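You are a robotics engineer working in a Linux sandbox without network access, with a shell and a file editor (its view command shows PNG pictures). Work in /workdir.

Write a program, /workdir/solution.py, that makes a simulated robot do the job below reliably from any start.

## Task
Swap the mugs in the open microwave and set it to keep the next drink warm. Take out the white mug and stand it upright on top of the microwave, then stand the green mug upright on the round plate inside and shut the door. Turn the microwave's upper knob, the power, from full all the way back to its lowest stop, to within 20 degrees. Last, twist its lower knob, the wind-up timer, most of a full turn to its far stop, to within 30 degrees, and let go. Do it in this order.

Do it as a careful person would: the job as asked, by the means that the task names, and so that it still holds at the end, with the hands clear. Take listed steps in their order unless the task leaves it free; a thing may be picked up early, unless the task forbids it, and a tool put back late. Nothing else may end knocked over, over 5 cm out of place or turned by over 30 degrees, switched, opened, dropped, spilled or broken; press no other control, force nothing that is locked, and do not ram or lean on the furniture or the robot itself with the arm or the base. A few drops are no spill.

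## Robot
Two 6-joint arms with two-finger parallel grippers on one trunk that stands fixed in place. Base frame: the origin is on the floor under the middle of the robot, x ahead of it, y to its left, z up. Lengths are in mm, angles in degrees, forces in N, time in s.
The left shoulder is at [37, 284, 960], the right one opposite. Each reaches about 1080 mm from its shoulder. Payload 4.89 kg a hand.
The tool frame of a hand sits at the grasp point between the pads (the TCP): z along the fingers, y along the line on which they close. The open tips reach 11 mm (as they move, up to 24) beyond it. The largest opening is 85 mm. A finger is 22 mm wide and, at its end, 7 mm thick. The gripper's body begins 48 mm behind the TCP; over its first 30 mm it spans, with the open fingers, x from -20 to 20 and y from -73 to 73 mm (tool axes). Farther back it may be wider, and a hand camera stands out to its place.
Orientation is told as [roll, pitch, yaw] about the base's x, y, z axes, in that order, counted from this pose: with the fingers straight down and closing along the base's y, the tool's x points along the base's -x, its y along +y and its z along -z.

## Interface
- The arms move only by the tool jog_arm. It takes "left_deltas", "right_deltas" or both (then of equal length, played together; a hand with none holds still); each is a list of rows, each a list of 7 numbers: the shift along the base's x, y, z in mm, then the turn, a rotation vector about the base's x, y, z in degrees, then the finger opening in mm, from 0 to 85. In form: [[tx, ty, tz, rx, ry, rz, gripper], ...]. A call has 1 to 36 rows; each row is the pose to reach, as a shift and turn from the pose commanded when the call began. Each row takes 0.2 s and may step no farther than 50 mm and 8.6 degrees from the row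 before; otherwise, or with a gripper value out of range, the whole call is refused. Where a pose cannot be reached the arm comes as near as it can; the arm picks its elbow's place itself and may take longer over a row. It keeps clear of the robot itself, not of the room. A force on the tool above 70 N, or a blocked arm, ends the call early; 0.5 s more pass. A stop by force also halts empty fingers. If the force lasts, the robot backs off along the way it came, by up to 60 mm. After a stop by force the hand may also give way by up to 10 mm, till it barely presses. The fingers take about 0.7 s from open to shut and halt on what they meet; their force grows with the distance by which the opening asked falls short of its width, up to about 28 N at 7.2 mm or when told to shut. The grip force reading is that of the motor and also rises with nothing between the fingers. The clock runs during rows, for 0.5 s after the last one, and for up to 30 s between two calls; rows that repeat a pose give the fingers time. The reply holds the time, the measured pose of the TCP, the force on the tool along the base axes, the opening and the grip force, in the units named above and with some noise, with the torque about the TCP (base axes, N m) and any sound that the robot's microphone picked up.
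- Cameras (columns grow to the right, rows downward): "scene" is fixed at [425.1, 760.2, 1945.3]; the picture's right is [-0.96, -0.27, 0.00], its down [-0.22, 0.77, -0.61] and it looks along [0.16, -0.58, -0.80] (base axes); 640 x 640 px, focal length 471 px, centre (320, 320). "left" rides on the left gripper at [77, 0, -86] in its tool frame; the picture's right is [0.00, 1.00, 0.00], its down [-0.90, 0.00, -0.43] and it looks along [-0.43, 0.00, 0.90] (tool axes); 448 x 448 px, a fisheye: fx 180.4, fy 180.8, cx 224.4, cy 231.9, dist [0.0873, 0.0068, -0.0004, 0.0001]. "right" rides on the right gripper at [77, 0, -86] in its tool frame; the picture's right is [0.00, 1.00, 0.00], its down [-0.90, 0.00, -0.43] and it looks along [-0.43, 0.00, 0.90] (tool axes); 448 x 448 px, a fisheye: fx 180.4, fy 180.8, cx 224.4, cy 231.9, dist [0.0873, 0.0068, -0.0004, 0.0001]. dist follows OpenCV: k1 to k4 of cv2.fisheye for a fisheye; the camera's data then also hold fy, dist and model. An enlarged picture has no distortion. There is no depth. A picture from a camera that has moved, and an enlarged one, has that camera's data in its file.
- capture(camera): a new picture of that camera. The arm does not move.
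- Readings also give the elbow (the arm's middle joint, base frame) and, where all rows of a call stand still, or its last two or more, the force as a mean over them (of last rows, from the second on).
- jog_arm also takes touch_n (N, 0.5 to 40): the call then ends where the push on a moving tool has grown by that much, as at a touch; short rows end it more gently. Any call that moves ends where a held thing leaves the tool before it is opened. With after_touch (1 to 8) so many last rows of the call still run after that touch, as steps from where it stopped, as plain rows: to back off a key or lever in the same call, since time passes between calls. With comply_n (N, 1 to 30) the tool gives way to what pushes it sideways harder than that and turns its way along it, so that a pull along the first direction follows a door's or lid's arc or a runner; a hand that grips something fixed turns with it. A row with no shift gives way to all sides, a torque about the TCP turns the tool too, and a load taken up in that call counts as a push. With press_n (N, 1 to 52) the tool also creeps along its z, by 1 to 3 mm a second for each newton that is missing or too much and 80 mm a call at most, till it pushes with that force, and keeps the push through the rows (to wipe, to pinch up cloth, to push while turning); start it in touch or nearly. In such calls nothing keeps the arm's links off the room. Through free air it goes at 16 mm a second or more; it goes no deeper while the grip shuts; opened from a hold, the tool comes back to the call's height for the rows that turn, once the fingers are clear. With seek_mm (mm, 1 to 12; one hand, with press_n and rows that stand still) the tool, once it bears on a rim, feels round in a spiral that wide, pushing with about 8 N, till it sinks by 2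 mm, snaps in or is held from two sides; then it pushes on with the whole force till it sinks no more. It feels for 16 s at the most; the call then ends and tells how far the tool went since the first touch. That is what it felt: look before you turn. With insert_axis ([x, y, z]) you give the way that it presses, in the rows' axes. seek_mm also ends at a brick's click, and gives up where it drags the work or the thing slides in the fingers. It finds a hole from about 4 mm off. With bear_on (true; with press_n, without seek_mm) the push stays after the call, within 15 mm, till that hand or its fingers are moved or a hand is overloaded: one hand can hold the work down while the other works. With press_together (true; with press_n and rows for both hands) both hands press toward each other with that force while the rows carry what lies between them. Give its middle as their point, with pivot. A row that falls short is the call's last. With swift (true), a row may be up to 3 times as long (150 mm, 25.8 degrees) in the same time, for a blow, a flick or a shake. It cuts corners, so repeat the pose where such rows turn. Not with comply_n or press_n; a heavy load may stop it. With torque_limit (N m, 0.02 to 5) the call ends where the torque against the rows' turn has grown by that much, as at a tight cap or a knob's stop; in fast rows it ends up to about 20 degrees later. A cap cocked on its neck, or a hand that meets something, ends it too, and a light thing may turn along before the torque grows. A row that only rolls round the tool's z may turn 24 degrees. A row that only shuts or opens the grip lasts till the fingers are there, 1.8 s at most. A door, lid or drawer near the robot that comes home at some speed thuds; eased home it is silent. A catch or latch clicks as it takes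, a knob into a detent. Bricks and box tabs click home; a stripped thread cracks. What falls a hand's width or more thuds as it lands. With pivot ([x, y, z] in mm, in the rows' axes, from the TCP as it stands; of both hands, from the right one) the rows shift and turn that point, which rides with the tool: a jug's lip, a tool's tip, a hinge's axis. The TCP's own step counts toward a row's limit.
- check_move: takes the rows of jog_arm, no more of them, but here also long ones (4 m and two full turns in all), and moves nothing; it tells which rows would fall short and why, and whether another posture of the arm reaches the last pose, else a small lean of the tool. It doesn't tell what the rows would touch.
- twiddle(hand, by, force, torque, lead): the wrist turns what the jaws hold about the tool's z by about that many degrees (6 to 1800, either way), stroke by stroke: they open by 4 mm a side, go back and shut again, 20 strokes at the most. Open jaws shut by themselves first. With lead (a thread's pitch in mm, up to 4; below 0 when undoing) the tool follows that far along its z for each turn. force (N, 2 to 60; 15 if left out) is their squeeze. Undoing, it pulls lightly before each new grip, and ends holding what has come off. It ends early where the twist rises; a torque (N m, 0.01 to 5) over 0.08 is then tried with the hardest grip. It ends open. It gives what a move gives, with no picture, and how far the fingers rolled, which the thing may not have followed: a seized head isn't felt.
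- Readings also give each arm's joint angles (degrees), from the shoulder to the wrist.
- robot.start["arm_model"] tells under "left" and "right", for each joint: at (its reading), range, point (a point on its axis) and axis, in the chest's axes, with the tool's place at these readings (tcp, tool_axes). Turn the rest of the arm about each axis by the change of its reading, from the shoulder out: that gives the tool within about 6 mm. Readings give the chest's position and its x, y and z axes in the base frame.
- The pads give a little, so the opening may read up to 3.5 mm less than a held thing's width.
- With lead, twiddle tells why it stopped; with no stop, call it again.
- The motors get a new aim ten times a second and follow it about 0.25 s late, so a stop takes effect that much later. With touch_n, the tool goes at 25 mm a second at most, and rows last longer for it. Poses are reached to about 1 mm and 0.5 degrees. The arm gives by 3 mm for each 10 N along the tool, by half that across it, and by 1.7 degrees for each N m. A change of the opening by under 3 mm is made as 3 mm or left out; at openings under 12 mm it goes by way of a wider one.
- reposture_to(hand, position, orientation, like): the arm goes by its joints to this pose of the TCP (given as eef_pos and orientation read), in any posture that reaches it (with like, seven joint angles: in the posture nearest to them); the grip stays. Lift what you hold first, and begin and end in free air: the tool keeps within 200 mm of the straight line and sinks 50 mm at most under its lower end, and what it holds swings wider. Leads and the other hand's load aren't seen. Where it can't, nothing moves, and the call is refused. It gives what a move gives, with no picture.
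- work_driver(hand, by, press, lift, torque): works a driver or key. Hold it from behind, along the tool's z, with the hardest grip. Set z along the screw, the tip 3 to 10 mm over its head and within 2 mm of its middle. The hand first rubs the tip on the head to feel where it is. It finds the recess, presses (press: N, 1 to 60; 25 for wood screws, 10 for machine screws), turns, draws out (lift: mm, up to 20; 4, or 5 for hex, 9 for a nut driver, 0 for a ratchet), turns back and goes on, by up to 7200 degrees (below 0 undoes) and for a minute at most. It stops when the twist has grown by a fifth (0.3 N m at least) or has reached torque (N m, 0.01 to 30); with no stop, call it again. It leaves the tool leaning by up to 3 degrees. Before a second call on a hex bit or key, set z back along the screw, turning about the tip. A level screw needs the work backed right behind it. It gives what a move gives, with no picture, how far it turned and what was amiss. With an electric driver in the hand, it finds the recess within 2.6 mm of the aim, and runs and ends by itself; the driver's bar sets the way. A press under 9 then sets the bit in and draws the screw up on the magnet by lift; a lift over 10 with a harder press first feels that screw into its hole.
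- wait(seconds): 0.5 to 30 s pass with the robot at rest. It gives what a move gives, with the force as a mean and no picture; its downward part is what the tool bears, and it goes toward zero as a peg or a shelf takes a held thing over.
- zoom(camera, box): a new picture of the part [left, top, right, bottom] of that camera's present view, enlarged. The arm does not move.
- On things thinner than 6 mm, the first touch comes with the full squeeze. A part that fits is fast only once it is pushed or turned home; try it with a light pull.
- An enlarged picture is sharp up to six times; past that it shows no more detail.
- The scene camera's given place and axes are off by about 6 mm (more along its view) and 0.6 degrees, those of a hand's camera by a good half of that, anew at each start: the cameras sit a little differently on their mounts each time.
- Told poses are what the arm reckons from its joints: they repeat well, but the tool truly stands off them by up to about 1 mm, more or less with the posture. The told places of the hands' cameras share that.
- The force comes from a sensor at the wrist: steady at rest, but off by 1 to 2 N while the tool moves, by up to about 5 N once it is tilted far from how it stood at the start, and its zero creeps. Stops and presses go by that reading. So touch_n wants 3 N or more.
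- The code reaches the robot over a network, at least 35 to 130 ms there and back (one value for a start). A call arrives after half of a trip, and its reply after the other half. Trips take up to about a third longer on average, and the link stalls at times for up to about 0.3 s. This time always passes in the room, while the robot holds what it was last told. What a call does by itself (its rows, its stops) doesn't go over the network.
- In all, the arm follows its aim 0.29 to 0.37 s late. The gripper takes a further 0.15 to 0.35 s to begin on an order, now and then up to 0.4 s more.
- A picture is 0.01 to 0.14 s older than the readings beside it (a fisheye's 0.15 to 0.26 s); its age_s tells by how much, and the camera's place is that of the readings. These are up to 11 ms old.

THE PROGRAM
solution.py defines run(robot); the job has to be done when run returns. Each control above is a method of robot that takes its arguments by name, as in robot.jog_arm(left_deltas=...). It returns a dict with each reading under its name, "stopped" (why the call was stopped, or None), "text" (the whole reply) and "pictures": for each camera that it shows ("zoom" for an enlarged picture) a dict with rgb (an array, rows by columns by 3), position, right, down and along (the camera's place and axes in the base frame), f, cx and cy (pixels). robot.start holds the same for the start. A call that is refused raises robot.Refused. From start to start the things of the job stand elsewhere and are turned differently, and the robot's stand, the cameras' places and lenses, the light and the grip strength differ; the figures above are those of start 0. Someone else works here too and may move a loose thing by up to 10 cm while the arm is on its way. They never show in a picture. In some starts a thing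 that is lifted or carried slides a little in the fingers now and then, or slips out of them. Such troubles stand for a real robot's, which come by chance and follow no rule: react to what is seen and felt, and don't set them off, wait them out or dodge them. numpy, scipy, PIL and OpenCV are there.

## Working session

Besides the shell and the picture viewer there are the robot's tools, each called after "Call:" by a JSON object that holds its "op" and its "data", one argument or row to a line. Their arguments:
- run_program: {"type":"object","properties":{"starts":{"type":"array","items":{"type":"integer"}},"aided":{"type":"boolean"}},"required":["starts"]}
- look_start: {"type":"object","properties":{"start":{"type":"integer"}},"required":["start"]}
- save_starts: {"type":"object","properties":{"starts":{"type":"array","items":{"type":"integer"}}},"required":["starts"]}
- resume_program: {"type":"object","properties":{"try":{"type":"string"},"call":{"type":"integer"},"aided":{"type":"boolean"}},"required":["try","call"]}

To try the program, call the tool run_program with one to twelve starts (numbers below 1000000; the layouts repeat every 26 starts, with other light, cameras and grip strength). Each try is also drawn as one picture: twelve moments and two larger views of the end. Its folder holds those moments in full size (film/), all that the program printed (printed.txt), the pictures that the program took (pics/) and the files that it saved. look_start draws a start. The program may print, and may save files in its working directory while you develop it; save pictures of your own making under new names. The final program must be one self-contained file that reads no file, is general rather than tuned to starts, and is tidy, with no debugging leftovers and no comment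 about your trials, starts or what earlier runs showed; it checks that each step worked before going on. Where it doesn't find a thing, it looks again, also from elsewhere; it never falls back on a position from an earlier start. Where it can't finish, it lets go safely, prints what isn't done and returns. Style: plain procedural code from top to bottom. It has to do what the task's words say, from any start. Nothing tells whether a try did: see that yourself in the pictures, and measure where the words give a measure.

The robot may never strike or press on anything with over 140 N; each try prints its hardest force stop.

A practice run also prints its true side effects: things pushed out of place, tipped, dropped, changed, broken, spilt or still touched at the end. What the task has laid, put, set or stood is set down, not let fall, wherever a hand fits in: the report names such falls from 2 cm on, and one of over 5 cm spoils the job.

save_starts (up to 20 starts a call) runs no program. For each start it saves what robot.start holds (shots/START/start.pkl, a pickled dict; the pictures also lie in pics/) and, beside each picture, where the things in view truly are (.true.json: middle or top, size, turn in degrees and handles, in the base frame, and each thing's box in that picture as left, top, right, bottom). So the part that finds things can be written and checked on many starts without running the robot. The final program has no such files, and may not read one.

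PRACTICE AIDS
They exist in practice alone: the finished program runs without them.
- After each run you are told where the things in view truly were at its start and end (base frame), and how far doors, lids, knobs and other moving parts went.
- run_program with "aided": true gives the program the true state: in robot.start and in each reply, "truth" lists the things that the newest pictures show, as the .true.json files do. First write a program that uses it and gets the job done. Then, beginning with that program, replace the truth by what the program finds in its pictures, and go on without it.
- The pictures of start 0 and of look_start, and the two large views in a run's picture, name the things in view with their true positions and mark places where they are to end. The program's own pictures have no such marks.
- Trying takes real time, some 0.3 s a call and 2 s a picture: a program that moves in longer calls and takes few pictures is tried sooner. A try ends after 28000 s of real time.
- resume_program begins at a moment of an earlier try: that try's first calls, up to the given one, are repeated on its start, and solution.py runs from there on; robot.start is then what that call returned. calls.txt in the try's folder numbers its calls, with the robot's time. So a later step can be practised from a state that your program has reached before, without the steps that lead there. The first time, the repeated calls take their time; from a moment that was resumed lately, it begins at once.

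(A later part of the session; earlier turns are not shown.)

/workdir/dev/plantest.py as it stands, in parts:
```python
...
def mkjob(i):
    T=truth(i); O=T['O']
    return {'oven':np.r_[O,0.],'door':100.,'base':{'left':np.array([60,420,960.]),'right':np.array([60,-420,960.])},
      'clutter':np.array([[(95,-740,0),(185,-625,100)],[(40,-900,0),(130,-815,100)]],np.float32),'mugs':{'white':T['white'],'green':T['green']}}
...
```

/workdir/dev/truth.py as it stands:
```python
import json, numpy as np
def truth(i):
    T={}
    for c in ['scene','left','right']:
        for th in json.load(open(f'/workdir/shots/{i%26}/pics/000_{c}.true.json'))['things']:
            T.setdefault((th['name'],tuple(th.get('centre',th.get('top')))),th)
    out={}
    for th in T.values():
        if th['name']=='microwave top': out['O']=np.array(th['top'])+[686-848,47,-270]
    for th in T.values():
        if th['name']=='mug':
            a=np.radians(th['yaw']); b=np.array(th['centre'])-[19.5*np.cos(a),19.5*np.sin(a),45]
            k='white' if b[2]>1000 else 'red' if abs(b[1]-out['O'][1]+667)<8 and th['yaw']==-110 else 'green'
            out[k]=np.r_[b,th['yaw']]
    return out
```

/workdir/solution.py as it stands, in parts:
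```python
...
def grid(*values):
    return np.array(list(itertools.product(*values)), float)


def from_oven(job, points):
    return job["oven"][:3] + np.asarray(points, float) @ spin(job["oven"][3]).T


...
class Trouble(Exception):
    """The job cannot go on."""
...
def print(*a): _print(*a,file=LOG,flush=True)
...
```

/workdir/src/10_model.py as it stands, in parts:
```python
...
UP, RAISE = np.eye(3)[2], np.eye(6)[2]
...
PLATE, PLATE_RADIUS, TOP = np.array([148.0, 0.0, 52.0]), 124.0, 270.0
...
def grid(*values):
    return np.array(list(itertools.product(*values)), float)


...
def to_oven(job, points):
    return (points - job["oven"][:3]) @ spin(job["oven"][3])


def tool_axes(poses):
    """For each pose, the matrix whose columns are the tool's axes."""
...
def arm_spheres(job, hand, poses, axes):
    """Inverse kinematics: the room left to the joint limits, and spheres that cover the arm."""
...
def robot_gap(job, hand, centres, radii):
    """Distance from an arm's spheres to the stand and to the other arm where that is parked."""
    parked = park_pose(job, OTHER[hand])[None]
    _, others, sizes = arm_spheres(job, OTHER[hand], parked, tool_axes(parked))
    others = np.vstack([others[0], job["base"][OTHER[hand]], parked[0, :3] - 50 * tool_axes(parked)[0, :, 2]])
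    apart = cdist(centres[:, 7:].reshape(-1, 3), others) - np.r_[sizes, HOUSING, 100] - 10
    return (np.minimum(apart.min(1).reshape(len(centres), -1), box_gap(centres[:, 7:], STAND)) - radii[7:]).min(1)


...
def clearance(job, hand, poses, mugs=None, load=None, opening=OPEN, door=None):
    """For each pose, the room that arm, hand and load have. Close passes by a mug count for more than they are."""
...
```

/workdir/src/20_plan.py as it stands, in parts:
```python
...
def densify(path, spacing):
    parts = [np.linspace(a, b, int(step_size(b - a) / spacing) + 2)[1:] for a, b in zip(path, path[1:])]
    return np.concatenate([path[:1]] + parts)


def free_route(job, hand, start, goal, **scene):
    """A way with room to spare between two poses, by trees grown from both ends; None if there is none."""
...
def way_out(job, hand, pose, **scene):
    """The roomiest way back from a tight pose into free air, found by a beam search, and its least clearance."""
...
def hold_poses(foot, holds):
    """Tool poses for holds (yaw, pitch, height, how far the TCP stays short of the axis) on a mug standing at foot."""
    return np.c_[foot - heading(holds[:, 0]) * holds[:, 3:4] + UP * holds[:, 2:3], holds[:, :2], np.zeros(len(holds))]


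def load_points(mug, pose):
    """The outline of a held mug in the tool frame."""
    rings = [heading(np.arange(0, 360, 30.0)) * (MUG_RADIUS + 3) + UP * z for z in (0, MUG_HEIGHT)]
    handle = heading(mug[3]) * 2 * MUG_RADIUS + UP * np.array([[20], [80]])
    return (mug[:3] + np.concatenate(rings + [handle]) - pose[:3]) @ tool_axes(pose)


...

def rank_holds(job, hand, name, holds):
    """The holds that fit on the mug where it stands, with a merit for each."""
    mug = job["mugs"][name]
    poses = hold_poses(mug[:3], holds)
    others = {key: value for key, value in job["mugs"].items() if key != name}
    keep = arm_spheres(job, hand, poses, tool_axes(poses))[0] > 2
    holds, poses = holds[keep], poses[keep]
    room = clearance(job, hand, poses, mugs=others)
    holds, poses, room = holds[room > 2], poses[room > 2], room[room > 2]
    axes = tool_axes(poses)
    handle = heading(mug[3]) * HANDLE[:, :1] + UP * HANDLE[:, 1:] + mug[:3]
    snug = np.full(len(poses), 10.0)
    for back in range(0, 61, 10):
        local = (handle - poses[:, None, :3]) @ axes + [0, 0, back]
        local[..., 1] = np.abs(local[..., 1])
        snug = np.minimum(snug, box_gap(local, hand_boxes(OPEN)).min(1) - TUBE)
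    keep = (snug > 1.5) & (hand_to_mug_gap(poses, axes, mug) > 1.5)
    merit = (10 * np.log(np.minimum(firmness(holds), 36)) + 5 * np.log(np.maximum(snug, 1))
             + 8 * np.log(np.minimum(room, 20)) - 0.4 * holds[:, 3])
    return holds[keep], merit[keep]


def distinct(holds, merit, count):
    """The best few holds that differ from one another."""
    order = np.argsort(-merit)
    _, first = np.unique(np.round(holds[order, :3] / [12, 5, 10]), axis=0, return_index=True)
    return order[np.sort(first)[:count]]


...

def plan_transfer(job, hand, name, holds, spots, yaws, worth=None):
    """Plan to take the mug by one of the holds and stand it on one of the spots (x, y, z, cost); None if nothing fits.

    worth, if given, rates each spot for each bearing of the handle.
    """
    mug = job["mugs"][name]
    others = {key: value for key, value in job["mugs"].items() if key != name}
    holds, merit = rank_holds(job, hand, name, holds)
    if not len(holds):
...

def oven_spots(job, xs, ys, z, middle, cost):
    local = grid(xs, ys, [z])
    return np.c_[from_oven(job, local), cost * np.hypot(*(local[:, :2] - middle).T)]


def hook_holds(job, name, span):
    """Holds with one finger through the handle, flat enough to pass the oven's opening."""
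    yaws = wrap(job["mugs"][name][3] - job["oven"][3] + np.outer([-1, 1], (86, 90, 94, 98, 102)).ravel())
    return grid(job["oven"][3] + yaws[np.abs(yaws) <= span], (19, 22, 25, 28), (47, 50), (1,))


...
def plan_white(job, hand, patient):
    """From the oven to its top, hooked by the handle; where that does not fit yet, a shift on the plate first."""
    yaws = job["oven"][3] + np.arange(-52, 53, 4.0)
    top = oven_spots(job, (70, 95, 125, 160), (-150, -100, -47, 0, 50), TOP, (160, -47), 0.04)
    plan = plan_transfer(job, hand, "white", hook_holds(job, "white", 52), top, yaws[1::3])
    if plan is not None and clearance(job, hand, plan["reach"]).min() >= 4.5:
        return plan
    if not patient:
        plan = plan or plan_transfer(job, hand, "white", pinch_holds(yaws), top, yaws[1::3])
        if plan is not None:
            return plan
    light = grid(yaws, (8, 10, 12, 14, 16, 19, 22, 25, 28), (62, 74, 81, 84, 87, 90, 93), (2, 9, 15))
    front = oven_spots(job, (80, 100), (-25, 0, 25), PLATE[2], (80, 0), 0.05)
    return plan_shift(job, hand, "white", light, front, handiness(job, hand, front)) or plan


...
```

```bash
cd /workdir && python - <<'EOF'
p='src/10_model.py'; s=open(p).read()
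s=s.replace("return np.array(list(itertools.product(*values)), float)","return np.array(list(itertools.product(*values)), float).reshape(-1, len(values))")
open(p,'w').write(s)
p='src/20_plan.py'; s=open(p).read()
i=s.index('def distinct'); j=s.index('def oven_spots')
s=s[:i]+'''def rank_moves(job, hand, name, holds, spots, yaws, worth):
    """The best few ways to take the mug by one of the holds and stand it on one of the spots (x, y, z, cost).

    worth rates each spot for each bearing of the handle. Each way comes as a plan that still lacks its paths.
    """
    mug = job["mugs"][name]
    holds, merit = rank_holds(job, hand, name, holds)
    if not len(holds):
        return
    index, yaw = np.repeat(np.arange(len(spots)), len(yaws)), np.tile(yaws, len(spots))
    kinds, kind = np.unique(holds[:, 1:], axis=0, return_inverse=True)
    fits = []
    for rest in kinds:
        poses = hold_poses(spots[index, :3], np.c_[yaw, np.tile(rest, (len(yaw), 1))])
        room = clearance(job, hand, poses + RAISE, mugs=other_mugs(job, name))
        fits.append(np.where(room > 3, 8 * np.log(np.clip(room, 1, 20)) - spots[index, 3], -np.inf))
    turn = yaw - holds[:, :1]
    ends = np.array(fits)[kind.ravel()] - 0.02 * np.abs(turn) + worth[index, np.round(mug[3] + turn).astype(int) % 360]
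    merit = merit + ends.max(1)
    order = np.argsort(-merit)[:np.isfinite(merit).sum()]
    _, distinct = np.unique(np.round(holds[order, :3] / [12, 5, 10]), axis=0, return_index=True)
    for i in order[np.sort(distinct)[:12]]:
        j = ends[i].argmax()
        placed = np.r_[spots[index[j], :3], mug[3] + turn[i, j]]
        first, last = hold_poses(np.array([mug[:3], placed[:3]]), np.array([holds[i], np.r_[yaw[j], holds[i, 1:]]]))
        reach, room = way_out(job, hand, first)
        if room > 2 and way_out(job, hand, last, mugs={**job["mugs"], name: placed})[1] > 2:
            yield {"hand": hand, "hold": holds[i], "load": load_points(mug, first), "reach": reach[::-1],
                   "placed": placed, "last": last}


def plan_carry(job, hand, name, holds, spots, yaws, worth=None):
    """Plan to lift the mug, carry it through free air and lower it; None if nothing fits."""
    mug = job["mugs"][name]
    rise = spots[0, 2] + 10 - mug[2] if to_oven(job, mug[:3])[2] < 10 else 1.5
    for plan in rank_moves(job, hand, name, holds, spots, yaws, np.zeros((len(spots), 360)) if worth is None else worth):
        scene = {"mugs": other_mugs(job, name), "load": plan["load"]}
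        lift = way_out(job, hand, plan["reach"][-1] + rise * RAISE, **scene)[0]
        lift = densify(np.vstack([plan["reach"][-1] + 1.5 * RAISE, lift]), 9)
        lower = way_out(job, hand, plan["last"] + 5 * RAISE, **scene)[0][::-1]
        if clearance(job, hand, np.vstack([lift, lower]), **scene).min() > 2:
            carry = free_route(job, hand, lift[-1], lower[0], **scene)
            if carry is not None:
                return {**plan, "lift": lift, "carry": carry, "lower": lower}
    return None


def plan_shift(job, hand, name, holds, spots, yaws, worth):
    """Plan to move and turn a mug inside the oven, just clear of the plate; None if nothing fits."""
    for plan in rank_moves(job, hand, name, holds, spots, yaws, worth):
        first, last = plan["reach"][-1], plan["last"]
        for lag in (0.5, 0.2, 0.0):
            middle = first + (last - first) * [0.5, 0.5, 0.5, lag, 0, 0]
            path = densify(np.array([first, middle, last]), 8) + 4 * RAISE
            if clearance(job, hand, path, mugs={}, load=plan["load"]).min() > 2.5:
                return {**plan, "lift": path[:1], "carry": path[:1], "lower": path}
    return None


'''+s[j:]
s=s.replace("plan_transfer(","plan_carry(").replace('light, front, handiness','light, front, yaws, handiness')
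s=s.replace('''    others = {key: value for key, value in job["mugs"].items() if key != name}
    keep = arm_spheres''','''    keep = arm_spheres''').replace("room = clearance(job, hand, poses, mugs=others)","room = clearance(job, hand, poses, mugs=other_mugs(job, name))")
s=s.replace('''def rank_holds(''','''def other_mugs(job, name):
    return {key: mug for key, mug in job["mugs"].items() if key != name}


def rank_holds(''')
s=s.replace('''    poses = hold_poses(mug[:3], holds)
    keep = arm_spheres(job, hand, poses, tool_axes(poses))[0] > 2
    holds, poses = holds[keep], poses[keep]
''','''    poses = hold_poses(mug[:3], holds)
''')
open(p,'w').write(s)
p='src/10_model.py'; s=open(p).read()
s=s.replace("apart.min(1).reshape(len(centres), -1)","apart.min(1).reshape(centres[:, 7:, 0].shape)")
open(p,'w').write(s)
EOF
export OMP_NUM_THREADS=1 OPENBLAS_NUM_THREADS=1
(python dev/plantest.py 0 1 2 3 4 5 6 7 8 9 10 11 12 > dev/o1.txt 2>&1 &
python dev/plantest.py 13 14 15 16 17 18 19 20 21 22 23 24 25 > dev/o2.txt 2>&1; wait); cat dev/o1.txt dev/o2.txt | tr -s ' ' | sed 's/ n[0-9]*\/[0-9]* / /g; s/hold//g'
```

```text
0 white [686. 247.] [119. -4.] 36 OK l [16 25 62 2] h20 c10/7/7 ->[80 0 52]56 | l [16 28 62 2] h40 c9/7/7 ->[80 0 52]80 | l [16 28 62 9] h64 c11/7/7 ->[80 0 52]100 | l [14 19 50 1] h86 c8/11/8 ->[ 70 -47 270]98 6.5s
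0 green [686. 247.] [ 143. -549.] 45 OK r [-90 70 70 1] h135 c10/22/8 ->[ 25 -420 0]75 | r [20 50 62 1] h55 c9/22/8 ->[ 25 -420 0]75 | r [20 50 62 1] h55 c9/22/8 ->[ 25 -420 0]75 | l [10 25 62 1] h65 c8/19/8 ->[118 0 52]85 3.3s
1 white [686. 447.] [174. 50.] 5 OK l [36 14 81 2] h-31 c7/6/6 ->[80 25 52]-19 | l [44 25 62 9] h-63 c11/7/7 ->[80 0 52]-59 | l [27 22 47 1] h-86 c8/11/8 ->[ 70 -47 270]-62 5.0s
1 green [686. 447.] [ 205. -405.] -98 OK r [60 60 62 1] h-158 c8/22/8 ->[ 25 -380 0]-98 | l [60 50 70 1] h-158 c10/22/8 ->[ 25 -380 0]-98 | l [60 50 70 1] h-158 c10/22/8 ->[ 25 -380 0]-98 | l [-15 19 56 1] h-83 c5/10/5 ->[133 -25 52]-78 3.4s
2 white [686. 247.] [190. -52.] 180 OK l [ 8 14 90 15] h172 c11/7/7 ->[80 0 52]-176 | l [36 22 81 9] h148 c11/7/7 ->[80 0 52]160 | l [36 19 90 9] h124 c10/6/6 ->[80 0 52]136 | l [34 22 47 1] h102 c2/8/8 ->[ 70 -47 270]126 4.3s
2 green [686. 247.] [ 222. -434.] -136 OK r [10 60 62 1] h-146 c10/22/8 ->[ 10 -420 0]-126 | r [20 60 62 1] h-146 c10/22/8 ->[ 10 -420 0]-126 | r [20 60 62 1] h-146 c10/22/8 ->[ 10 -420 0]-126 | l [-45 19 56 1] h-81 c5/14/5 ->[133 -25 52]-76 3.4s
3 white [686. 247.] [120. -24.] -89 OK l [24 14 90 2] h-113 c11/7/7 ->[80 0 52]-81 | l [13 19 47 1] h-94 c11/11/8 ->[ 70 -47 270]-82 3.0s
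3 green [686. 247.] [ 266. -474.] 135 OK r [-20 70 62 1] h155 c7/22/8 ->[ 25 -420 0]95 | r [-60 70 62 1] h155 c8/22/8 ->[ 25 -420 0]95 | r [-60 70 62 1] h155 c8/22/8 ->[ 25 -420 0]95 | l [10 19 56 1] h85 c5/5/6 ->[133 -25 52]95 4.9s
4 white [536. 297.] [110. 20.] -172 OK l [36 16 90 2] h152 c11/7/7 ->[80 0 52]164 | l [36 19 87 9] h128 c9/7/7 ->[80 0 52]140 | l [28 14 90 2] h112 c11/7/7 ->[80 0 52]124 | l [26 22 47 1] h98 c8/11/8 ->[ 70 -47 270]122 4.1s
4 green [536. 297.] [ 18. -399.] -95 OK r [-40 70 62 1] h-55 c7/22/8 ->[ 25 -420 0]-95 | r [-60 70 62 1] h-35 c8/22/8 ->[ 25 -420 0]-95 | r [-60 70 62 1] h-35 c8/22/8 ->[ 25 -420 0]-95 | l [-50 25 62 1] h-45 c7/7/8 ->[118 0 52]-30 3.7s
5 white [ 586. -253.] [160. -55.] -147 OK r [-24 14 90 9] h-123 c11/7/7 ->[80 0 52]-115 | r [-17 22 47 1] h-98 c8/11/8 ->[ 70 -47 270]-110 2.5s
5 green [ 586. -253.] [ 215. -355.] -55 OK r [90 70 62 1] h-145 c8/22/8 ->[ 10 -380 0]-55 | r [-10 50 62 1] h-45 c9/17/8 ->[ 10 -380 0]-55 | r [-10 50 62 1] h-45 c9/17/8 ->[ 10 -380 0]-55 | r [-10 25 62 1] h-45 c8/15/8 ->[118 0 52]-55 4.9s
6 white [686. 447.] [70. 6.] 18 OK l [40 28 62 2] h-22 c9/7/7 ->[80 0 52]-18 | l [36 28 62 2] h-54 c9/7/7 ->[80 0 52]-50 | l [20 28 62 15] h-70 c11/7/7 ->[80 0 52]-66 | l [20 19 50 1] h-86 c8/11/8 ->[ 70 -47 270]-62 6.4s
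6 green [686. 447.] [ 100. -489.] 14 OK r [-30 50 62 1] h44 c9/22/8 ->[ 10 -420 0]54 | l [ 0 40 62 1] h54 c5/21/8 ->[ 10 -420 0]54 | l [ 0 40 62 1] h54 c5/21/8 ->[ 10 -420 0]54 | l [10 25 62 1] h44 c8/14/8 ->[118 0 52]54 3.9s
7 white [736. 497.] [131. 35.] -17 OK l [40 19 74 2] h-57 c8/7/7 ->[80 0 52]-53 | l [12 28 62 9] h-65 c11/7/7 ->[80 0 52]-65 | l [21 19 50 1] h-86 c8/11/8 ->[ 70 -47 270]-62 5.5s
7 green [736. 497.] [ 255. -537.] 167 OK r [20 50 70 1] h147 c11/22/8 ->[ 25 -420 0]107 | l [70 50 62 1] h37 c9/22/8 ->[ 25 -380 0]107 | l [50 50 62 1] h57 c9/22/8 ->[ 25 -380 0]107 | l [25 19 56 1] h82 c5/18/8 ->[133 -25 52]107 3.6s
8 white [536. 297.] [ 95. -36.] -81 OK l [ 9 22 47 1] h-90 c8/11/8 ->[ 70 -47 270]-78 5.1s
8 green [536. 297.] [ 356. -482.] -74 OK r [-30 70 62 1] h-44 c8/22/8 ->[ 25 -420 0]-94 | r [-60 70 62 1] h-34 c8/22/8 ->[ 25 -420 0]-94 | r [-60 70 62 1] h-34 c8/22/8 ->[ 25 -420 0]-94 | l [-50 25 62 1] h-44 c7/7/8 ->[118 0 52]-29 3.7s
9 white [686. 247.] [140. -34.] -43 OK l [20 22 62 9] h-63 c11/7/7 ->[80 0 52]-51 | l [24 16 62 15] h-75 c11/7/7 ->[80 0 52]-63 | l [23 19 50 1] h-86 c8/11/8 ->[ 70 -47 270]-62 4.7s
9 green [686. 247.] [ 103. -386.] 114 OK r [60 40 62 1] h54 c5/21/8 ->[ 25 -380 0]94 | r [40 60 62 1] h54 c10/22/8 ->[ 25 -380 0]94 | r [40 60 62 1] h54 c10/22/8 ->[ 25 -380 0]94 | l [10 19 56 1] h84 c5/13/6 ->[133 -25 52]94 4.2s
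10 white [486. 347.] [ 88. -10.] 34 OK l [ 8 28 62 2] h26 c9/7/7 ->[80 0 52]66 | l [12 28 62 2] h54 c9/7/7 ->[80 0 52]94 | l [ 8 19 50 1] h86 c8/11/8 ->[ 70 -47 270]98 5.1s
10 green [486. 347.] [ 110. -442.] 37 OK r [-20 60 62 1] h57 c10/22/8 ->[ 10 -420 0]57 | r [10 30 62 1] h47 c6/20/8 ->[ 10 -420 0]57 | r [10 30 62 1] h47 c6/20/8 ->[ 10 -420 0]57 | l [ 0 25 62 1] h57 c7/14/8 ->[118 0 52]72 4.4s
11 white [ 635. -103.] [190. -30.] 32 OK r [-20 19 74 15] h52 c4/4/4 ->[80 0 52]72 | r [-14 19 50 1] h86 c8/11/8 ->[ 70 -47 270]74 3.5s
11 green [ 635. -103.] [ 338. -532.] -81 OK r [-40 40 62 1] h-41 c5/21/8 ->[ 25 -420 0]-81 | r [-60 70 62 1] h-21 c8/22/8 ->[ 25 -420 0]-81 | r [-60 70 62 1] h-21 c8/22/8 ->[ 25 -420 0]-81 | r [-30 25 62 1] h-51 c7/22/8 ->[118 0 52]-71 3.1s
12 white [ 635. -103.] [180. 37.] -156 OK r [-8 16 87 15] h-148 c7/7/3 ->[80 0 52]-116 | r [-18 22 47 1] h-98 c8/11/8 ->[ 70 -47 270]-122 2.6s
12 green [ 635. -103.] [ 179. -346.] -5 OK r [50 60 62 1] h-55 c10/17/8 ->[ 10 -380 0]-55 | r [-10 50 62 1] h-45 c9/17/8 ->[ 10 -380 0]-55 | r [-10 50 62 1] h-45 c9/17/8 ->[ 10 -380 0]-55 | r [-10 25 62 1] h-45 c8/19/8 ->[118 0 52]-55 3.6s
13 white [686. 247.] [171. -32.] 171 OK l [20 14 90 15] h151 c11/7/7 ->[80 0 52]163 | l [36 19 87 9] h127 c10/7/7 ->[80 0 52]139 | l [28 12 93 2] h111 c11/7/7 ->[80 0 52]123 | l [25 22 47 1] h98 c8/11/8 ->[ 70 -47 270]122 3.8s
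13 green [686. 247.] [ 309. -484.] 75 OK r [20 50 62 1] h55 c9/22/8 ->[ 25 -420 0]75 | r [20 50 62 1] h55 c9/22/8 ->[ 25 -420 0]75 | r [20 50 62 1] h55 c9/22/8 ->[ 25 -420 0]75 | l [10 25 62 1] h65 c8/19/8 ->[118 0 52]85 3.1s
14 white [686. 247.] [151. 99.] -93 OK l [40 14 90 15] h-133 c11/7/7 ->[80 0 52]-101 | l [12 12 90 2] h-113 c10/7/7 ->[80 0 52]-81 | l [13 19 47 1] h-94 c11/11/8 ->[ 70 -47 270]-82 3.5s
14 green [686. 247.] [ 190. -321.] -139 OK r [80 70 62 1] h141 c7/8/8 ->[ 10 -420 0]-129 | r [20 60 62 1] h-149 c10/22/8 ->[ 10 -420 0]-129 | r [20 60 62 1] h-149 c10/22/8 ->[ 10 -420 0]-129 | l [-45 19 56 1] h-84 c5/14/5 ->[133 -25 52]-79 4.6s
15 white [686. 247.] [190. -56.] 103 OK l [ 0 14 93 2] h103 c7/3/3 ->[80 0 52]119 | l [21 22 47 1] h98 c8/11/8 ->[ 70 -47 270]122 1.8s
15 green [686. 247.] [ 110. -389.] 5 OK r [-30 70 62 1] h35 c8/17/8 ->[ 10 -420 0]55 | r [ 0 70 62 1] h55 c8/22/8 ->[ 10 -420 0]55 | r [ 0 70 62 1] h55 c8/22/8 ->[ 10 -420 0]55 | l [ 5 25 62 1] h50 c8/16/8 ->[118 0 52]70 4.4s
16 white [686. 247.] [195. -15.] -89 OK l [12 12 93 9] h-101 c5/7/7 ->[80 0 52]-81 | l [13 19 47 1] h-94 c11/11/8 ->[ 70 -47 270]-82 3.0s
16 green [686. 247.] [ 339. -499.] 167 FAIL r [-10 60 62 1] h177 c10/17/8 ->[ 10 -420 0]-133 | r [10 70 62 1] h-143 c7/22/8 ->[ 10 -420 0]-133 | r [10 70 62 1] h-143 c7/22/8 ->[ 10 -420 0]-133 | r [10 70 62 1] h-143 c7/22/8 ->[ 10 -420 0]-133 | r [10 70 62 1] h-143 c7/22/8 ->[ 10 -420 0]-133 6.7s
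17 white [686. 247.] [134. -60.] 87 OK l [ 4 28 62 15] h83 c10/7/7 ->[80 0 52]107 | l [13 19 47 1] h94 c11/11/8 ->[ 70 -47 270]106 2.8s
17 green [686. 247.] [ 251. -450.] -18 OK r [40 50 62 1] h-58 c9/22/8 ->[ 25 -420 0]-98 | r [-60 70 62 1] h-38 c8/22/8 ->[ 25 -420 0]-98 | r [-60 70 62 1] h-38 c8/22/8 ->[ 25 -420 0]-98 | l [-45 25 68 1] h-53 c9/15/6 ->[118 0 52]-38 2.9s
18 white [536. 297.] [148. 23.] -138 OK l [20 16 90 2] h-158 c11/7/7 ->[ 80 -25 52]-126 | l [ 4 22 87 9] h-130 c10/7/4 ->[ 80 -25 52]-94 | l [ 4 19 47 1] h-98 c11/11/8 ->[ 70 -47 270]-98 3.6s
18 green [536. 297.] [ 199. -519.] -152 OK r [-100 70 62 1] h-52 c7/22/8 ->[ 25 -420 0]-102 | r [-60 70 62 1] h-42 c8/22/8 ->[ 25 -420 0]-102 | r [-60 70 62 1] h-42 c8/22/8 ->[ 25 -420 0]-102 | l [-50 25 62 1] h-52 c7/7/8 ->[118 0 52]-37 3.5s
19 white [686. 247.] [74. 43.] -78 OK l [24 19 47 1] h-102 c11/11/8 ->[ 70 -47 270]-78 1.2s
19 green [686. 247.] [ 199. -473.] -35 OK r [100 70 70 1] h-135 c11/17/8 ->[ 25 -380 0]-85 | r [70 70 62 1] h-155 c7/22/8 ->[ 25 -380 0]-85 | r [70 70 62 1] h-155 c7/22/8 ->[ 25 -380 0]-85 | l [-20 25 62 1] h-65 c5/5/8 ->[118 0 52]-45 3.4s
20 white [536. 297.] [145. 49.] -23 OK l [36 19 74 2] h-59 c9/6/6 ->[80 0 52]-47 | l [28 28 62 15] h-75 c11/7/7 ->[80 0 52]-63 | l [23 19 50 1] h-86 c8/11/8 ->[ 70 -47 270]-62 4.0s
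20 green [536. 297.] [ 113. -406.] -100 OK r [-50 70 62 1] h-50 c7/17/8 ->[ 10 -420 0]-110 | r [-60 70 62 1] h-50 c8/22/8 ->[ 10 -420 0]-110 | r [-60 70 62 1] h-50 c8/22/8 ->[ 10 -420 0]-110 | l [-50 22 74 1] h-60 c7/13/8 ->[118 0 52]-45 3.5s
21 white [686. 247.] [128. 15.] 116 OK l [36 25 62 15] h80 c10/7/7 ->[80 0 52]116 | l [18 22 47 1] h98 c8/11/8 ->[ 70 -47 270]110 3.0s
21 green [686. 247.] [ 35. -488.] 122 FAIL r [80 40 62 1] h42 c5/21/8 ->[ 25 -380 0]102 | r [50 40 62 1] h52 c5/21/8 ->[ 25 -380 0]102 | r [50 40 62 1] h52 c5/21/8 ->[ 25 -380 0]102 | r [50 40 62 1] h52 c5/21/8 ->[ 25 -380 0]102 | r [50 40 62 1] h52 c5/21/8 ->[ 25 -380 0]102 5.0s
22 white [736. 397.] [150. 76.] -11 OK l [44 14 81 2] h-55 c7/7/7 ->[80 0 52]-47 | l [24 28 62 15] h-71 c11/7/7 ->[80 0 52]-63 | l [23 19 50 1] h-86 c8/11/8 ->[ 70 -47 270]-62 4.3s
22 green [736. 397.] [ 202. -368.] -47 OK r [10 40 62 1] h-57 c5/17/8 ->[ 25 -420 0]-77 | r [-60 70 62 1] h-17 c8/17/8 ->[ 25 -420 0]-77 | r [-60 70 62 1] h-17 c8/17/8 ->[ 25 -420 0]-77 | l [-25 25 62 1] h-52 c8/22/8 ->[118 0 52]-37 4.3s
23 white [686. 247.] [ 95. -48.] -4 OK l [ 8 22 62 2] h-12 c11/7/7 ->[80 0 52]0 | l [40 28 62 2] h-40 c9/7/7 ->[80 0 52]-24 | l [36 25 62 9] h-60 c11/7/7 ->[80 0 52]-48 | l [16 31 62 1] h-64 c5/8/8 ->[160 -47 270]-52 6.8s
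23 green [686. 247.] [ 67. -408.] 179 FAIL r [-40 70 62 1] h-141 c7/22/8 ->[ 10 -420 0]-131 | r [10 70 62 1] h-141 c7/22/8 ->[ 10 -420 0]-131 | r [10 70 62 1] h-141 c7/22/8 ->[ 10 -420 0]-131 | r [10 70 62 1] h-141 c7/22/8 ->[ 10 -420 0]-131 | r [10 70 62 1] h-141 c7/22/8 ->[ 10 -420 0]-131 6.3s
24 white [686. 447.] [200. 2.] -88 OK l [16 10 93 2] h-104 c11/7/7 ->[80 0 52]-88 | l [ 6 19 47 1] h-94 c11/11/8 ->[ 70 -47 270]-94 1.9s
24 green [686. 447.] [ 157. -382.] 33 OK r [-10 70 62 1] h43 c7/17/8 ->[ 10 -420 0]53 | l [ 0 40 62 1] h53 c5/21/8 ->[ 10 -420 0]53 | l [ 0 40 62 1] h53 c5/21/8 ->[ 10 -420 0]53 | l [15 25 62 1] h38 c7/16/8 ->[118 0 52]53 3.5s
25 white [586. 347.] [138. 64.] -131 OK l [28 16 90 2] h-159 c11/7/7 ->[80 0 52]-119 | l [ 8 19 87 9] h-127 c10/7/7 ->[80 0 52]-87 | l [11 19 47 1] h-98 c11/11/8 ->[ 70 -47 270]-86 3.3s
25 green [586. 347.] [ 27. -421.] -130 OK r [40 60 62 1] h-170 c10/22/8 ->[ 10 -420 0]-130 | r [40 60 62 1] h-170 c10/22/8 ->[ 10 -420 0]-130 | r [40 60 62 1] h-170 c10/22/8 ->[ 10 -420 0]-130 | l [-45 19 56 1] h-85 c5/14/5 ->[133 -25 52]-80 4.9s
```

```bash
cd /workdir && cp runs/018_start1/solution.py solution.py && cat >> solution.py <<'EOF'
def shut_door(robot, job): raise Trouble('end of test')
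EOF
cat > /tmp/t.py <<'EOF'
exec(open('/workdir/dev/plantest.py').read().split("if __name__")[0])
np.set_printoptions(precision=1,suppress=True,linewidth=200)
job=mkjob(0); job['mugs']={}
for x,y in ((10,-420),(25,-420),(60,-420)):
  for z in (45,47,50,53):
    print('counter',x,z,[np.round(clearance(job,'left',hold_poses(from_oven(job,[x,y,0]),grid((-20,0,20),[p],[z],[1])))).astype(int).tolist() for p in (16,19,22,25,28)])
for x,y in ((100,0),(118,0),(133,0),(133,-25),(148,0)):
  for z in (45,47,50,53):
    print('plate',x,y,z,[np.round(clearance(job,'left',hold_poses(from_oven(job,[x,y,53]),grid((0,15),[p],[z],[1])))).astype(int).tolist() for p in (16,19,22,25,28)])
EOF
OMP_NUM_THREADS=1 python /tmp/t.py
```

```text
counter 10 45 [[8, 14, -42], [22, 28, -34], [30, 31, -25], [26, 30, -16], [23, 30, -6]]
counter 10 47 [[10, 16, -42], [24, 30, -34], [30, 33, -25], [25, 32, -16], [23, 32, -6]]
counter 10 50 [[13, 19, -42], [27, 33, -34], [29, 36, -25], [25, 35, -16], [23, 35, -6]]
counter 10 53 [[16, 21, -42], [29, 36, -34], [28, 39, -25], [25, 38, -16], [23, 38, -6]]
counter 25 45 [[5, 10, -39], [18, 24, -31], [18, 31, -23], [13, 30, -14], [9, 30, -4]]
counter 25 47 [[7, 12, -39], [19, 26, -31], [17, 32, -23], [12, 32, -14], [9, 30, -4]]
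counter 25 50 [[10, 15, -39], [21, 29, -31], [16, 34, -23], [12, 33, -14], [9, 30, -4]]
counter 25 53 [[13, 18, -39], [20, 31, -31], [15, 36, -23], [11, 33, -14], [9, 30, -4]]
counter 60 45 [[-13, -2, -33], [-10, 1, -26], [-9, 4, -18], [-17, 7, -9], [-22, 3, -2]]
counter 60 47 [[-13, -2, -33], [-10, 1, -26], [-11, 4, -18], [-18, 7, -9], [-22, 3, 0]]
counter 60 50 [[-13, -2, -33], [-10, 1, -26], [-12, 4, -18], [-19, 7, -9], [-22, 3, 0]]
counter 60 53 [[-13, -2, -33], [-10, 1, -26], [-14, 4, -18], [-19, 7, -9], [-22, 3, 0]]
plate 100 0 45 [[-28, -5], [-28, -1], [-28, 2], [-29, 7], [-29, 14]]
plate 100 0 47 [[-28, -5], [-28, -1], [-28, 2], [-29, 9], [-29, 15]]
plate 100 0 50 [[-28, -5], [-28, -1], [-28, 5], [-29, 11], [-29, 18]]
plate 100 0 53 [[-28, -4], [-28, 1], [-28, 7], [-29, 14], [-29, 19]]
plate 118 0 45 [[-31, -12], [-31, -7], [-31, -1], [-32, 5], [-32, 11]]
plate 118 0 47 [[-31, -10], [-31, -5], [-31, 1], [-32, 7], [-32, 13]]
plate 118 0 50 [[-31, -7], [-31, -2], [-31, 4], [-32, 10], [-32, 16]]
plate 118 0 53 [[-31, -4], [-31, 1], [-31, 7], [-32, 13], [-32, 16]]
plate 133 0 45 [[-33, -12], [-34, -7], [-34, -1], [-34, 5], [-35, 11]]
plate 133 0 47 [[-33, -10], [-34, -5], [-34, 1], [-34, 7], [-35, 11]]
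plate 133 0 50 [[-33, -7], [-34, -2], [-34, 4], [-34, 8], [-35, 11]]
plate 133 0 53 [[-33, -4], [-34, 1], [-34, 5], [-34, 8], [-35, 11]]
plate 133 -25 45 [[-12, -12], [-11, -7], [-11, -1], [-12, 5], [-12, 11]]
plate 133 -25 47 [[-10, -10], [-11, -5], [-11, 1], [-12, 7], [-12, 13]]
plate 133 -25 50 [[-10, -7], [-11, -2], [-11, 4], [-12, 10], [-12, 16]]
plate 133 -25 53 [[-10, -4], [-11, 1], [-11, 7], [-12, 13], [-12, 14]]
plate 148 0 45 [[-36, -16], [-36, -12], [-36, -9], [-37, -6], [-37, -1]]
plate 148 0 47 [[-36, -16], [-36, -12], [-36, -9], [-37, -5], [-37, 1]]
plate 148 0 50 [[-36, -16], [-36, -12], [-36, -8], [-37, -2], [-37, 4]]
plate 148 0 53 [[-36, -16], [-36, -11], [-36, -5], [-37, 1], [-37, 7]]
```

Call:
{"op": "run_program", "data": {
  "starts": [0],
  "aided": true
}}

```text
start 0: the program ran to its end; ended at 224 s after 130 calls; force stops 0; side effects: none; picture: runs/020_start0/film.png
truly, at the start (base frame, mm): mug middle [821.0, 254.0, 1077.0], turned 36.0 degrees; microwave top top [848.0, 200.0, 1250.0], turned -90.0 degrees; mug middle [843.0, -288.0, 1025.0], turned 45.0 degrees; microwave door middle [482.0, 444.0, 1121.0], turned to 100.0 degrees (shut 0.0, open 100.0); microwave power dial middle [640.0, 26.0, 1174.0], turned to 180.0 degrees (shut 0.0, open 180.0); microwave timer dial middle [640.0, 26.0, 1077.0], turned to 0.0 degrees (shut 0.0, open 300.0)
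truly, at the end (base frame, mm): mug middle [790.0, 212.0, 1295.0], turned 38.0 degrees; microwave top top [848.0, 200.0, 1250.0], turned -90.0 degrees; mug middle [823.0, 251.0, 1077.0], turned 11.0 degrees; microwave door middle [482.0, 444.0, 1121.0], turned to 100.0 degrees (shut 0.0, open 100.0); microwave power dial middle [640.0, 26.0, 1174.0], turned to 180.0 degrees (shut 0.0, open 180.0); microwave timer dial middle [640.0, 26.0, 1077.0], turned to 0.0 degrees (shut 0.0, open 300.0); microwave turntable middle [834.0, 247.0, 1028.0], turned to 0.1 degrees (shut 0.0, open 90.0)
truly, parts that move: microwave door turns from 0 (shut) to 100 (open) degrees: 100 at the start, 100 to 100 on the way, 100 at the end; microwave power dial turns from 0 (shut) to 180 (open) degrees: 180 at the start, 180 to 180 on the way, 180 at the end; microwave timer dial turns from 0 (shut) to 300 (open) degrees: 0 at the start, 0 to 0 on the way, 0 at the end; microwave turntable turns from 0 (shut) to 90 (open) degrees: -0 at the start, -0 to 0.1 on the way, 0.1 at the end; radio volume knob turns from 0 (shut) to 270 (open) degrees: 0 at the start, 0 to 0 on the way, 0 at the end; radio tuning knob turns from 0 (shut) to 270 (open) degrees: 0 at the start, 0 to 0 on the way, 0 at the end
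EXC Trouble('end of test') [('run', 874), ('shut_door', 948)]
```

```bash
cd /workdir && cat > /tmp/t.py <<'EOF'
exec(open('/workdir/dev/plantest.py').read().split("if __name__")[0])
np.set_printoptions(precision=1,suppress=True,linewidth=200)
job=mkjob(0); job['mugs']={}
for x,y in ((110,0),(118,0),(133,0),(118,-20)):
  for z in (44,47,50):
    row=[]
    for p in (22,24,26,28,30):
        pose=hold_poses(from_oven(job,[x,y,52]),grid((15,),[p],[z],[1]))[0]
        mug=np.r_[from_oven(job,[x,y,52]),15+94]
        w,r=way_out(job,'left',pose,mugs={'g':mug})
        w2,r2=way_out(job,'left',pose+5*RAISE,mugs={},load=load_points(mug,pose))
        row.append((round(float(clearance(job,'left',pose[None],mugs={'g':mug})[0])),round(float(r)),round(float(r2))))
    print(x,y,z,row)
job=mkjob(0); job['mugs']['white'][:3]=job['oven'][:3]+[90,-47,270]; job['mugs']['green']=np.r_[from_oven(job,[25,-420,0]),75]
h=hook_holds(job,'green',100); print(len(h)); print(np.c_[rank_holds(job,'left','green',h)])
around = job["oven"][3] + np.arange(-100, 101, 5.0)
plate = oven_spots(job, (118, 133, 148), (-25, 0, 25), PLATE[2], PLATE[:2], 0.12)
for p in rank_moves(job,'left','green',h,plate,around[13:28],np.zeros((9,360))): print(p['hold'],to_oven(job,p['placed'][:3]),p['last'][3],clearance(job,'left',p['reach']).min())
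EOF
OMP_NUM_THREADS=1 python /tmp/t.py
```

```text
110 0 44 [(-3, 6, 9), (1, 9, 13), (5, 10, 15), (0, 10, 15), (-6, 7, 14)]
110 0 47 [(0, 9, 12), (2, 10, 15), (-3, 10, 15), (-6, 10, 15), (-12, 8, 13)]
110 0 50 [(-1, 8, 15), (-6, 10, 15), (-6, 10, 15), (-8, 10, 14), (-9, 10, 11)]
118 0 44 [(-3, 6, 9), (1, 9, 13), (5, 9, 15), (0, 10, 15), (-6, 7, 14)]
118 0 47 [(0, 9, 12), (2, 10, 15), (-3, 10, 15), (-6, 10, 15), (-12, 8, 13)]
118 0 50 [(-1, 8, 15), (-6, 10, 15), (-6, 10, 15), (-8, 10, 14), (-9, 10, 11)]
133 0 44 [(-3, 6, 9), (1, 9, 13), (5, 9, 15), (0, 10, 14), (-6, 7, 12)]
133 0 47 [(0, 9, 11), (2, 10, 13), (-3, 10, 15), (-6, 10, 13), (-12, 8, 10)]
133 0 50 [(-1, 8, 12), (-6, 10, 13), (-6, 10, 15), (-8, 10, 12), (-9, 10, 9)]
118 -20 44 [(-3, 6, 9), (1, 9, 13), (5, 9, 15), (0, 10, 15), (-6, 7, 14)]
118 -20 47 [(0, 9, 12), (2, 10, 15), (-3, 10, 15), (-6, 10, 15), (-12, 8, 13)]
118 -20 50 [(-1, 8, 15), (-6, 10, 15), (-6, 10, 15), (-8, 10, 14), (-9, 10, 12)]
40
[[-11.   19.   47.    1.   67.2]
 [-11.   19.   50.    1.   69.1]
 [-11.   22.   47.    1.   66.9]
 [-15.   19.   47.    1.   68.2]
 [-15.   19.   50.    1.   68.4]
 [-15.   22.   47.    1.   68. ]
 [-19.   19.   47.    1.   69. ]
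 [-19.   19.   50.    1.   67.3]
 [-19.   22.   47.    1.   68. ]
 [-23.   19.   47.    1.   67.5]
 [-23.   19.   50.    1.   65.4]
 [-23.   22.   47.    1.   65.5]
 [-27.   19.   47.    1.   63.9]
 [-27.   19.   50.    1.   61.5]
 [-27.   22.   47.    1.   60.6]]
```

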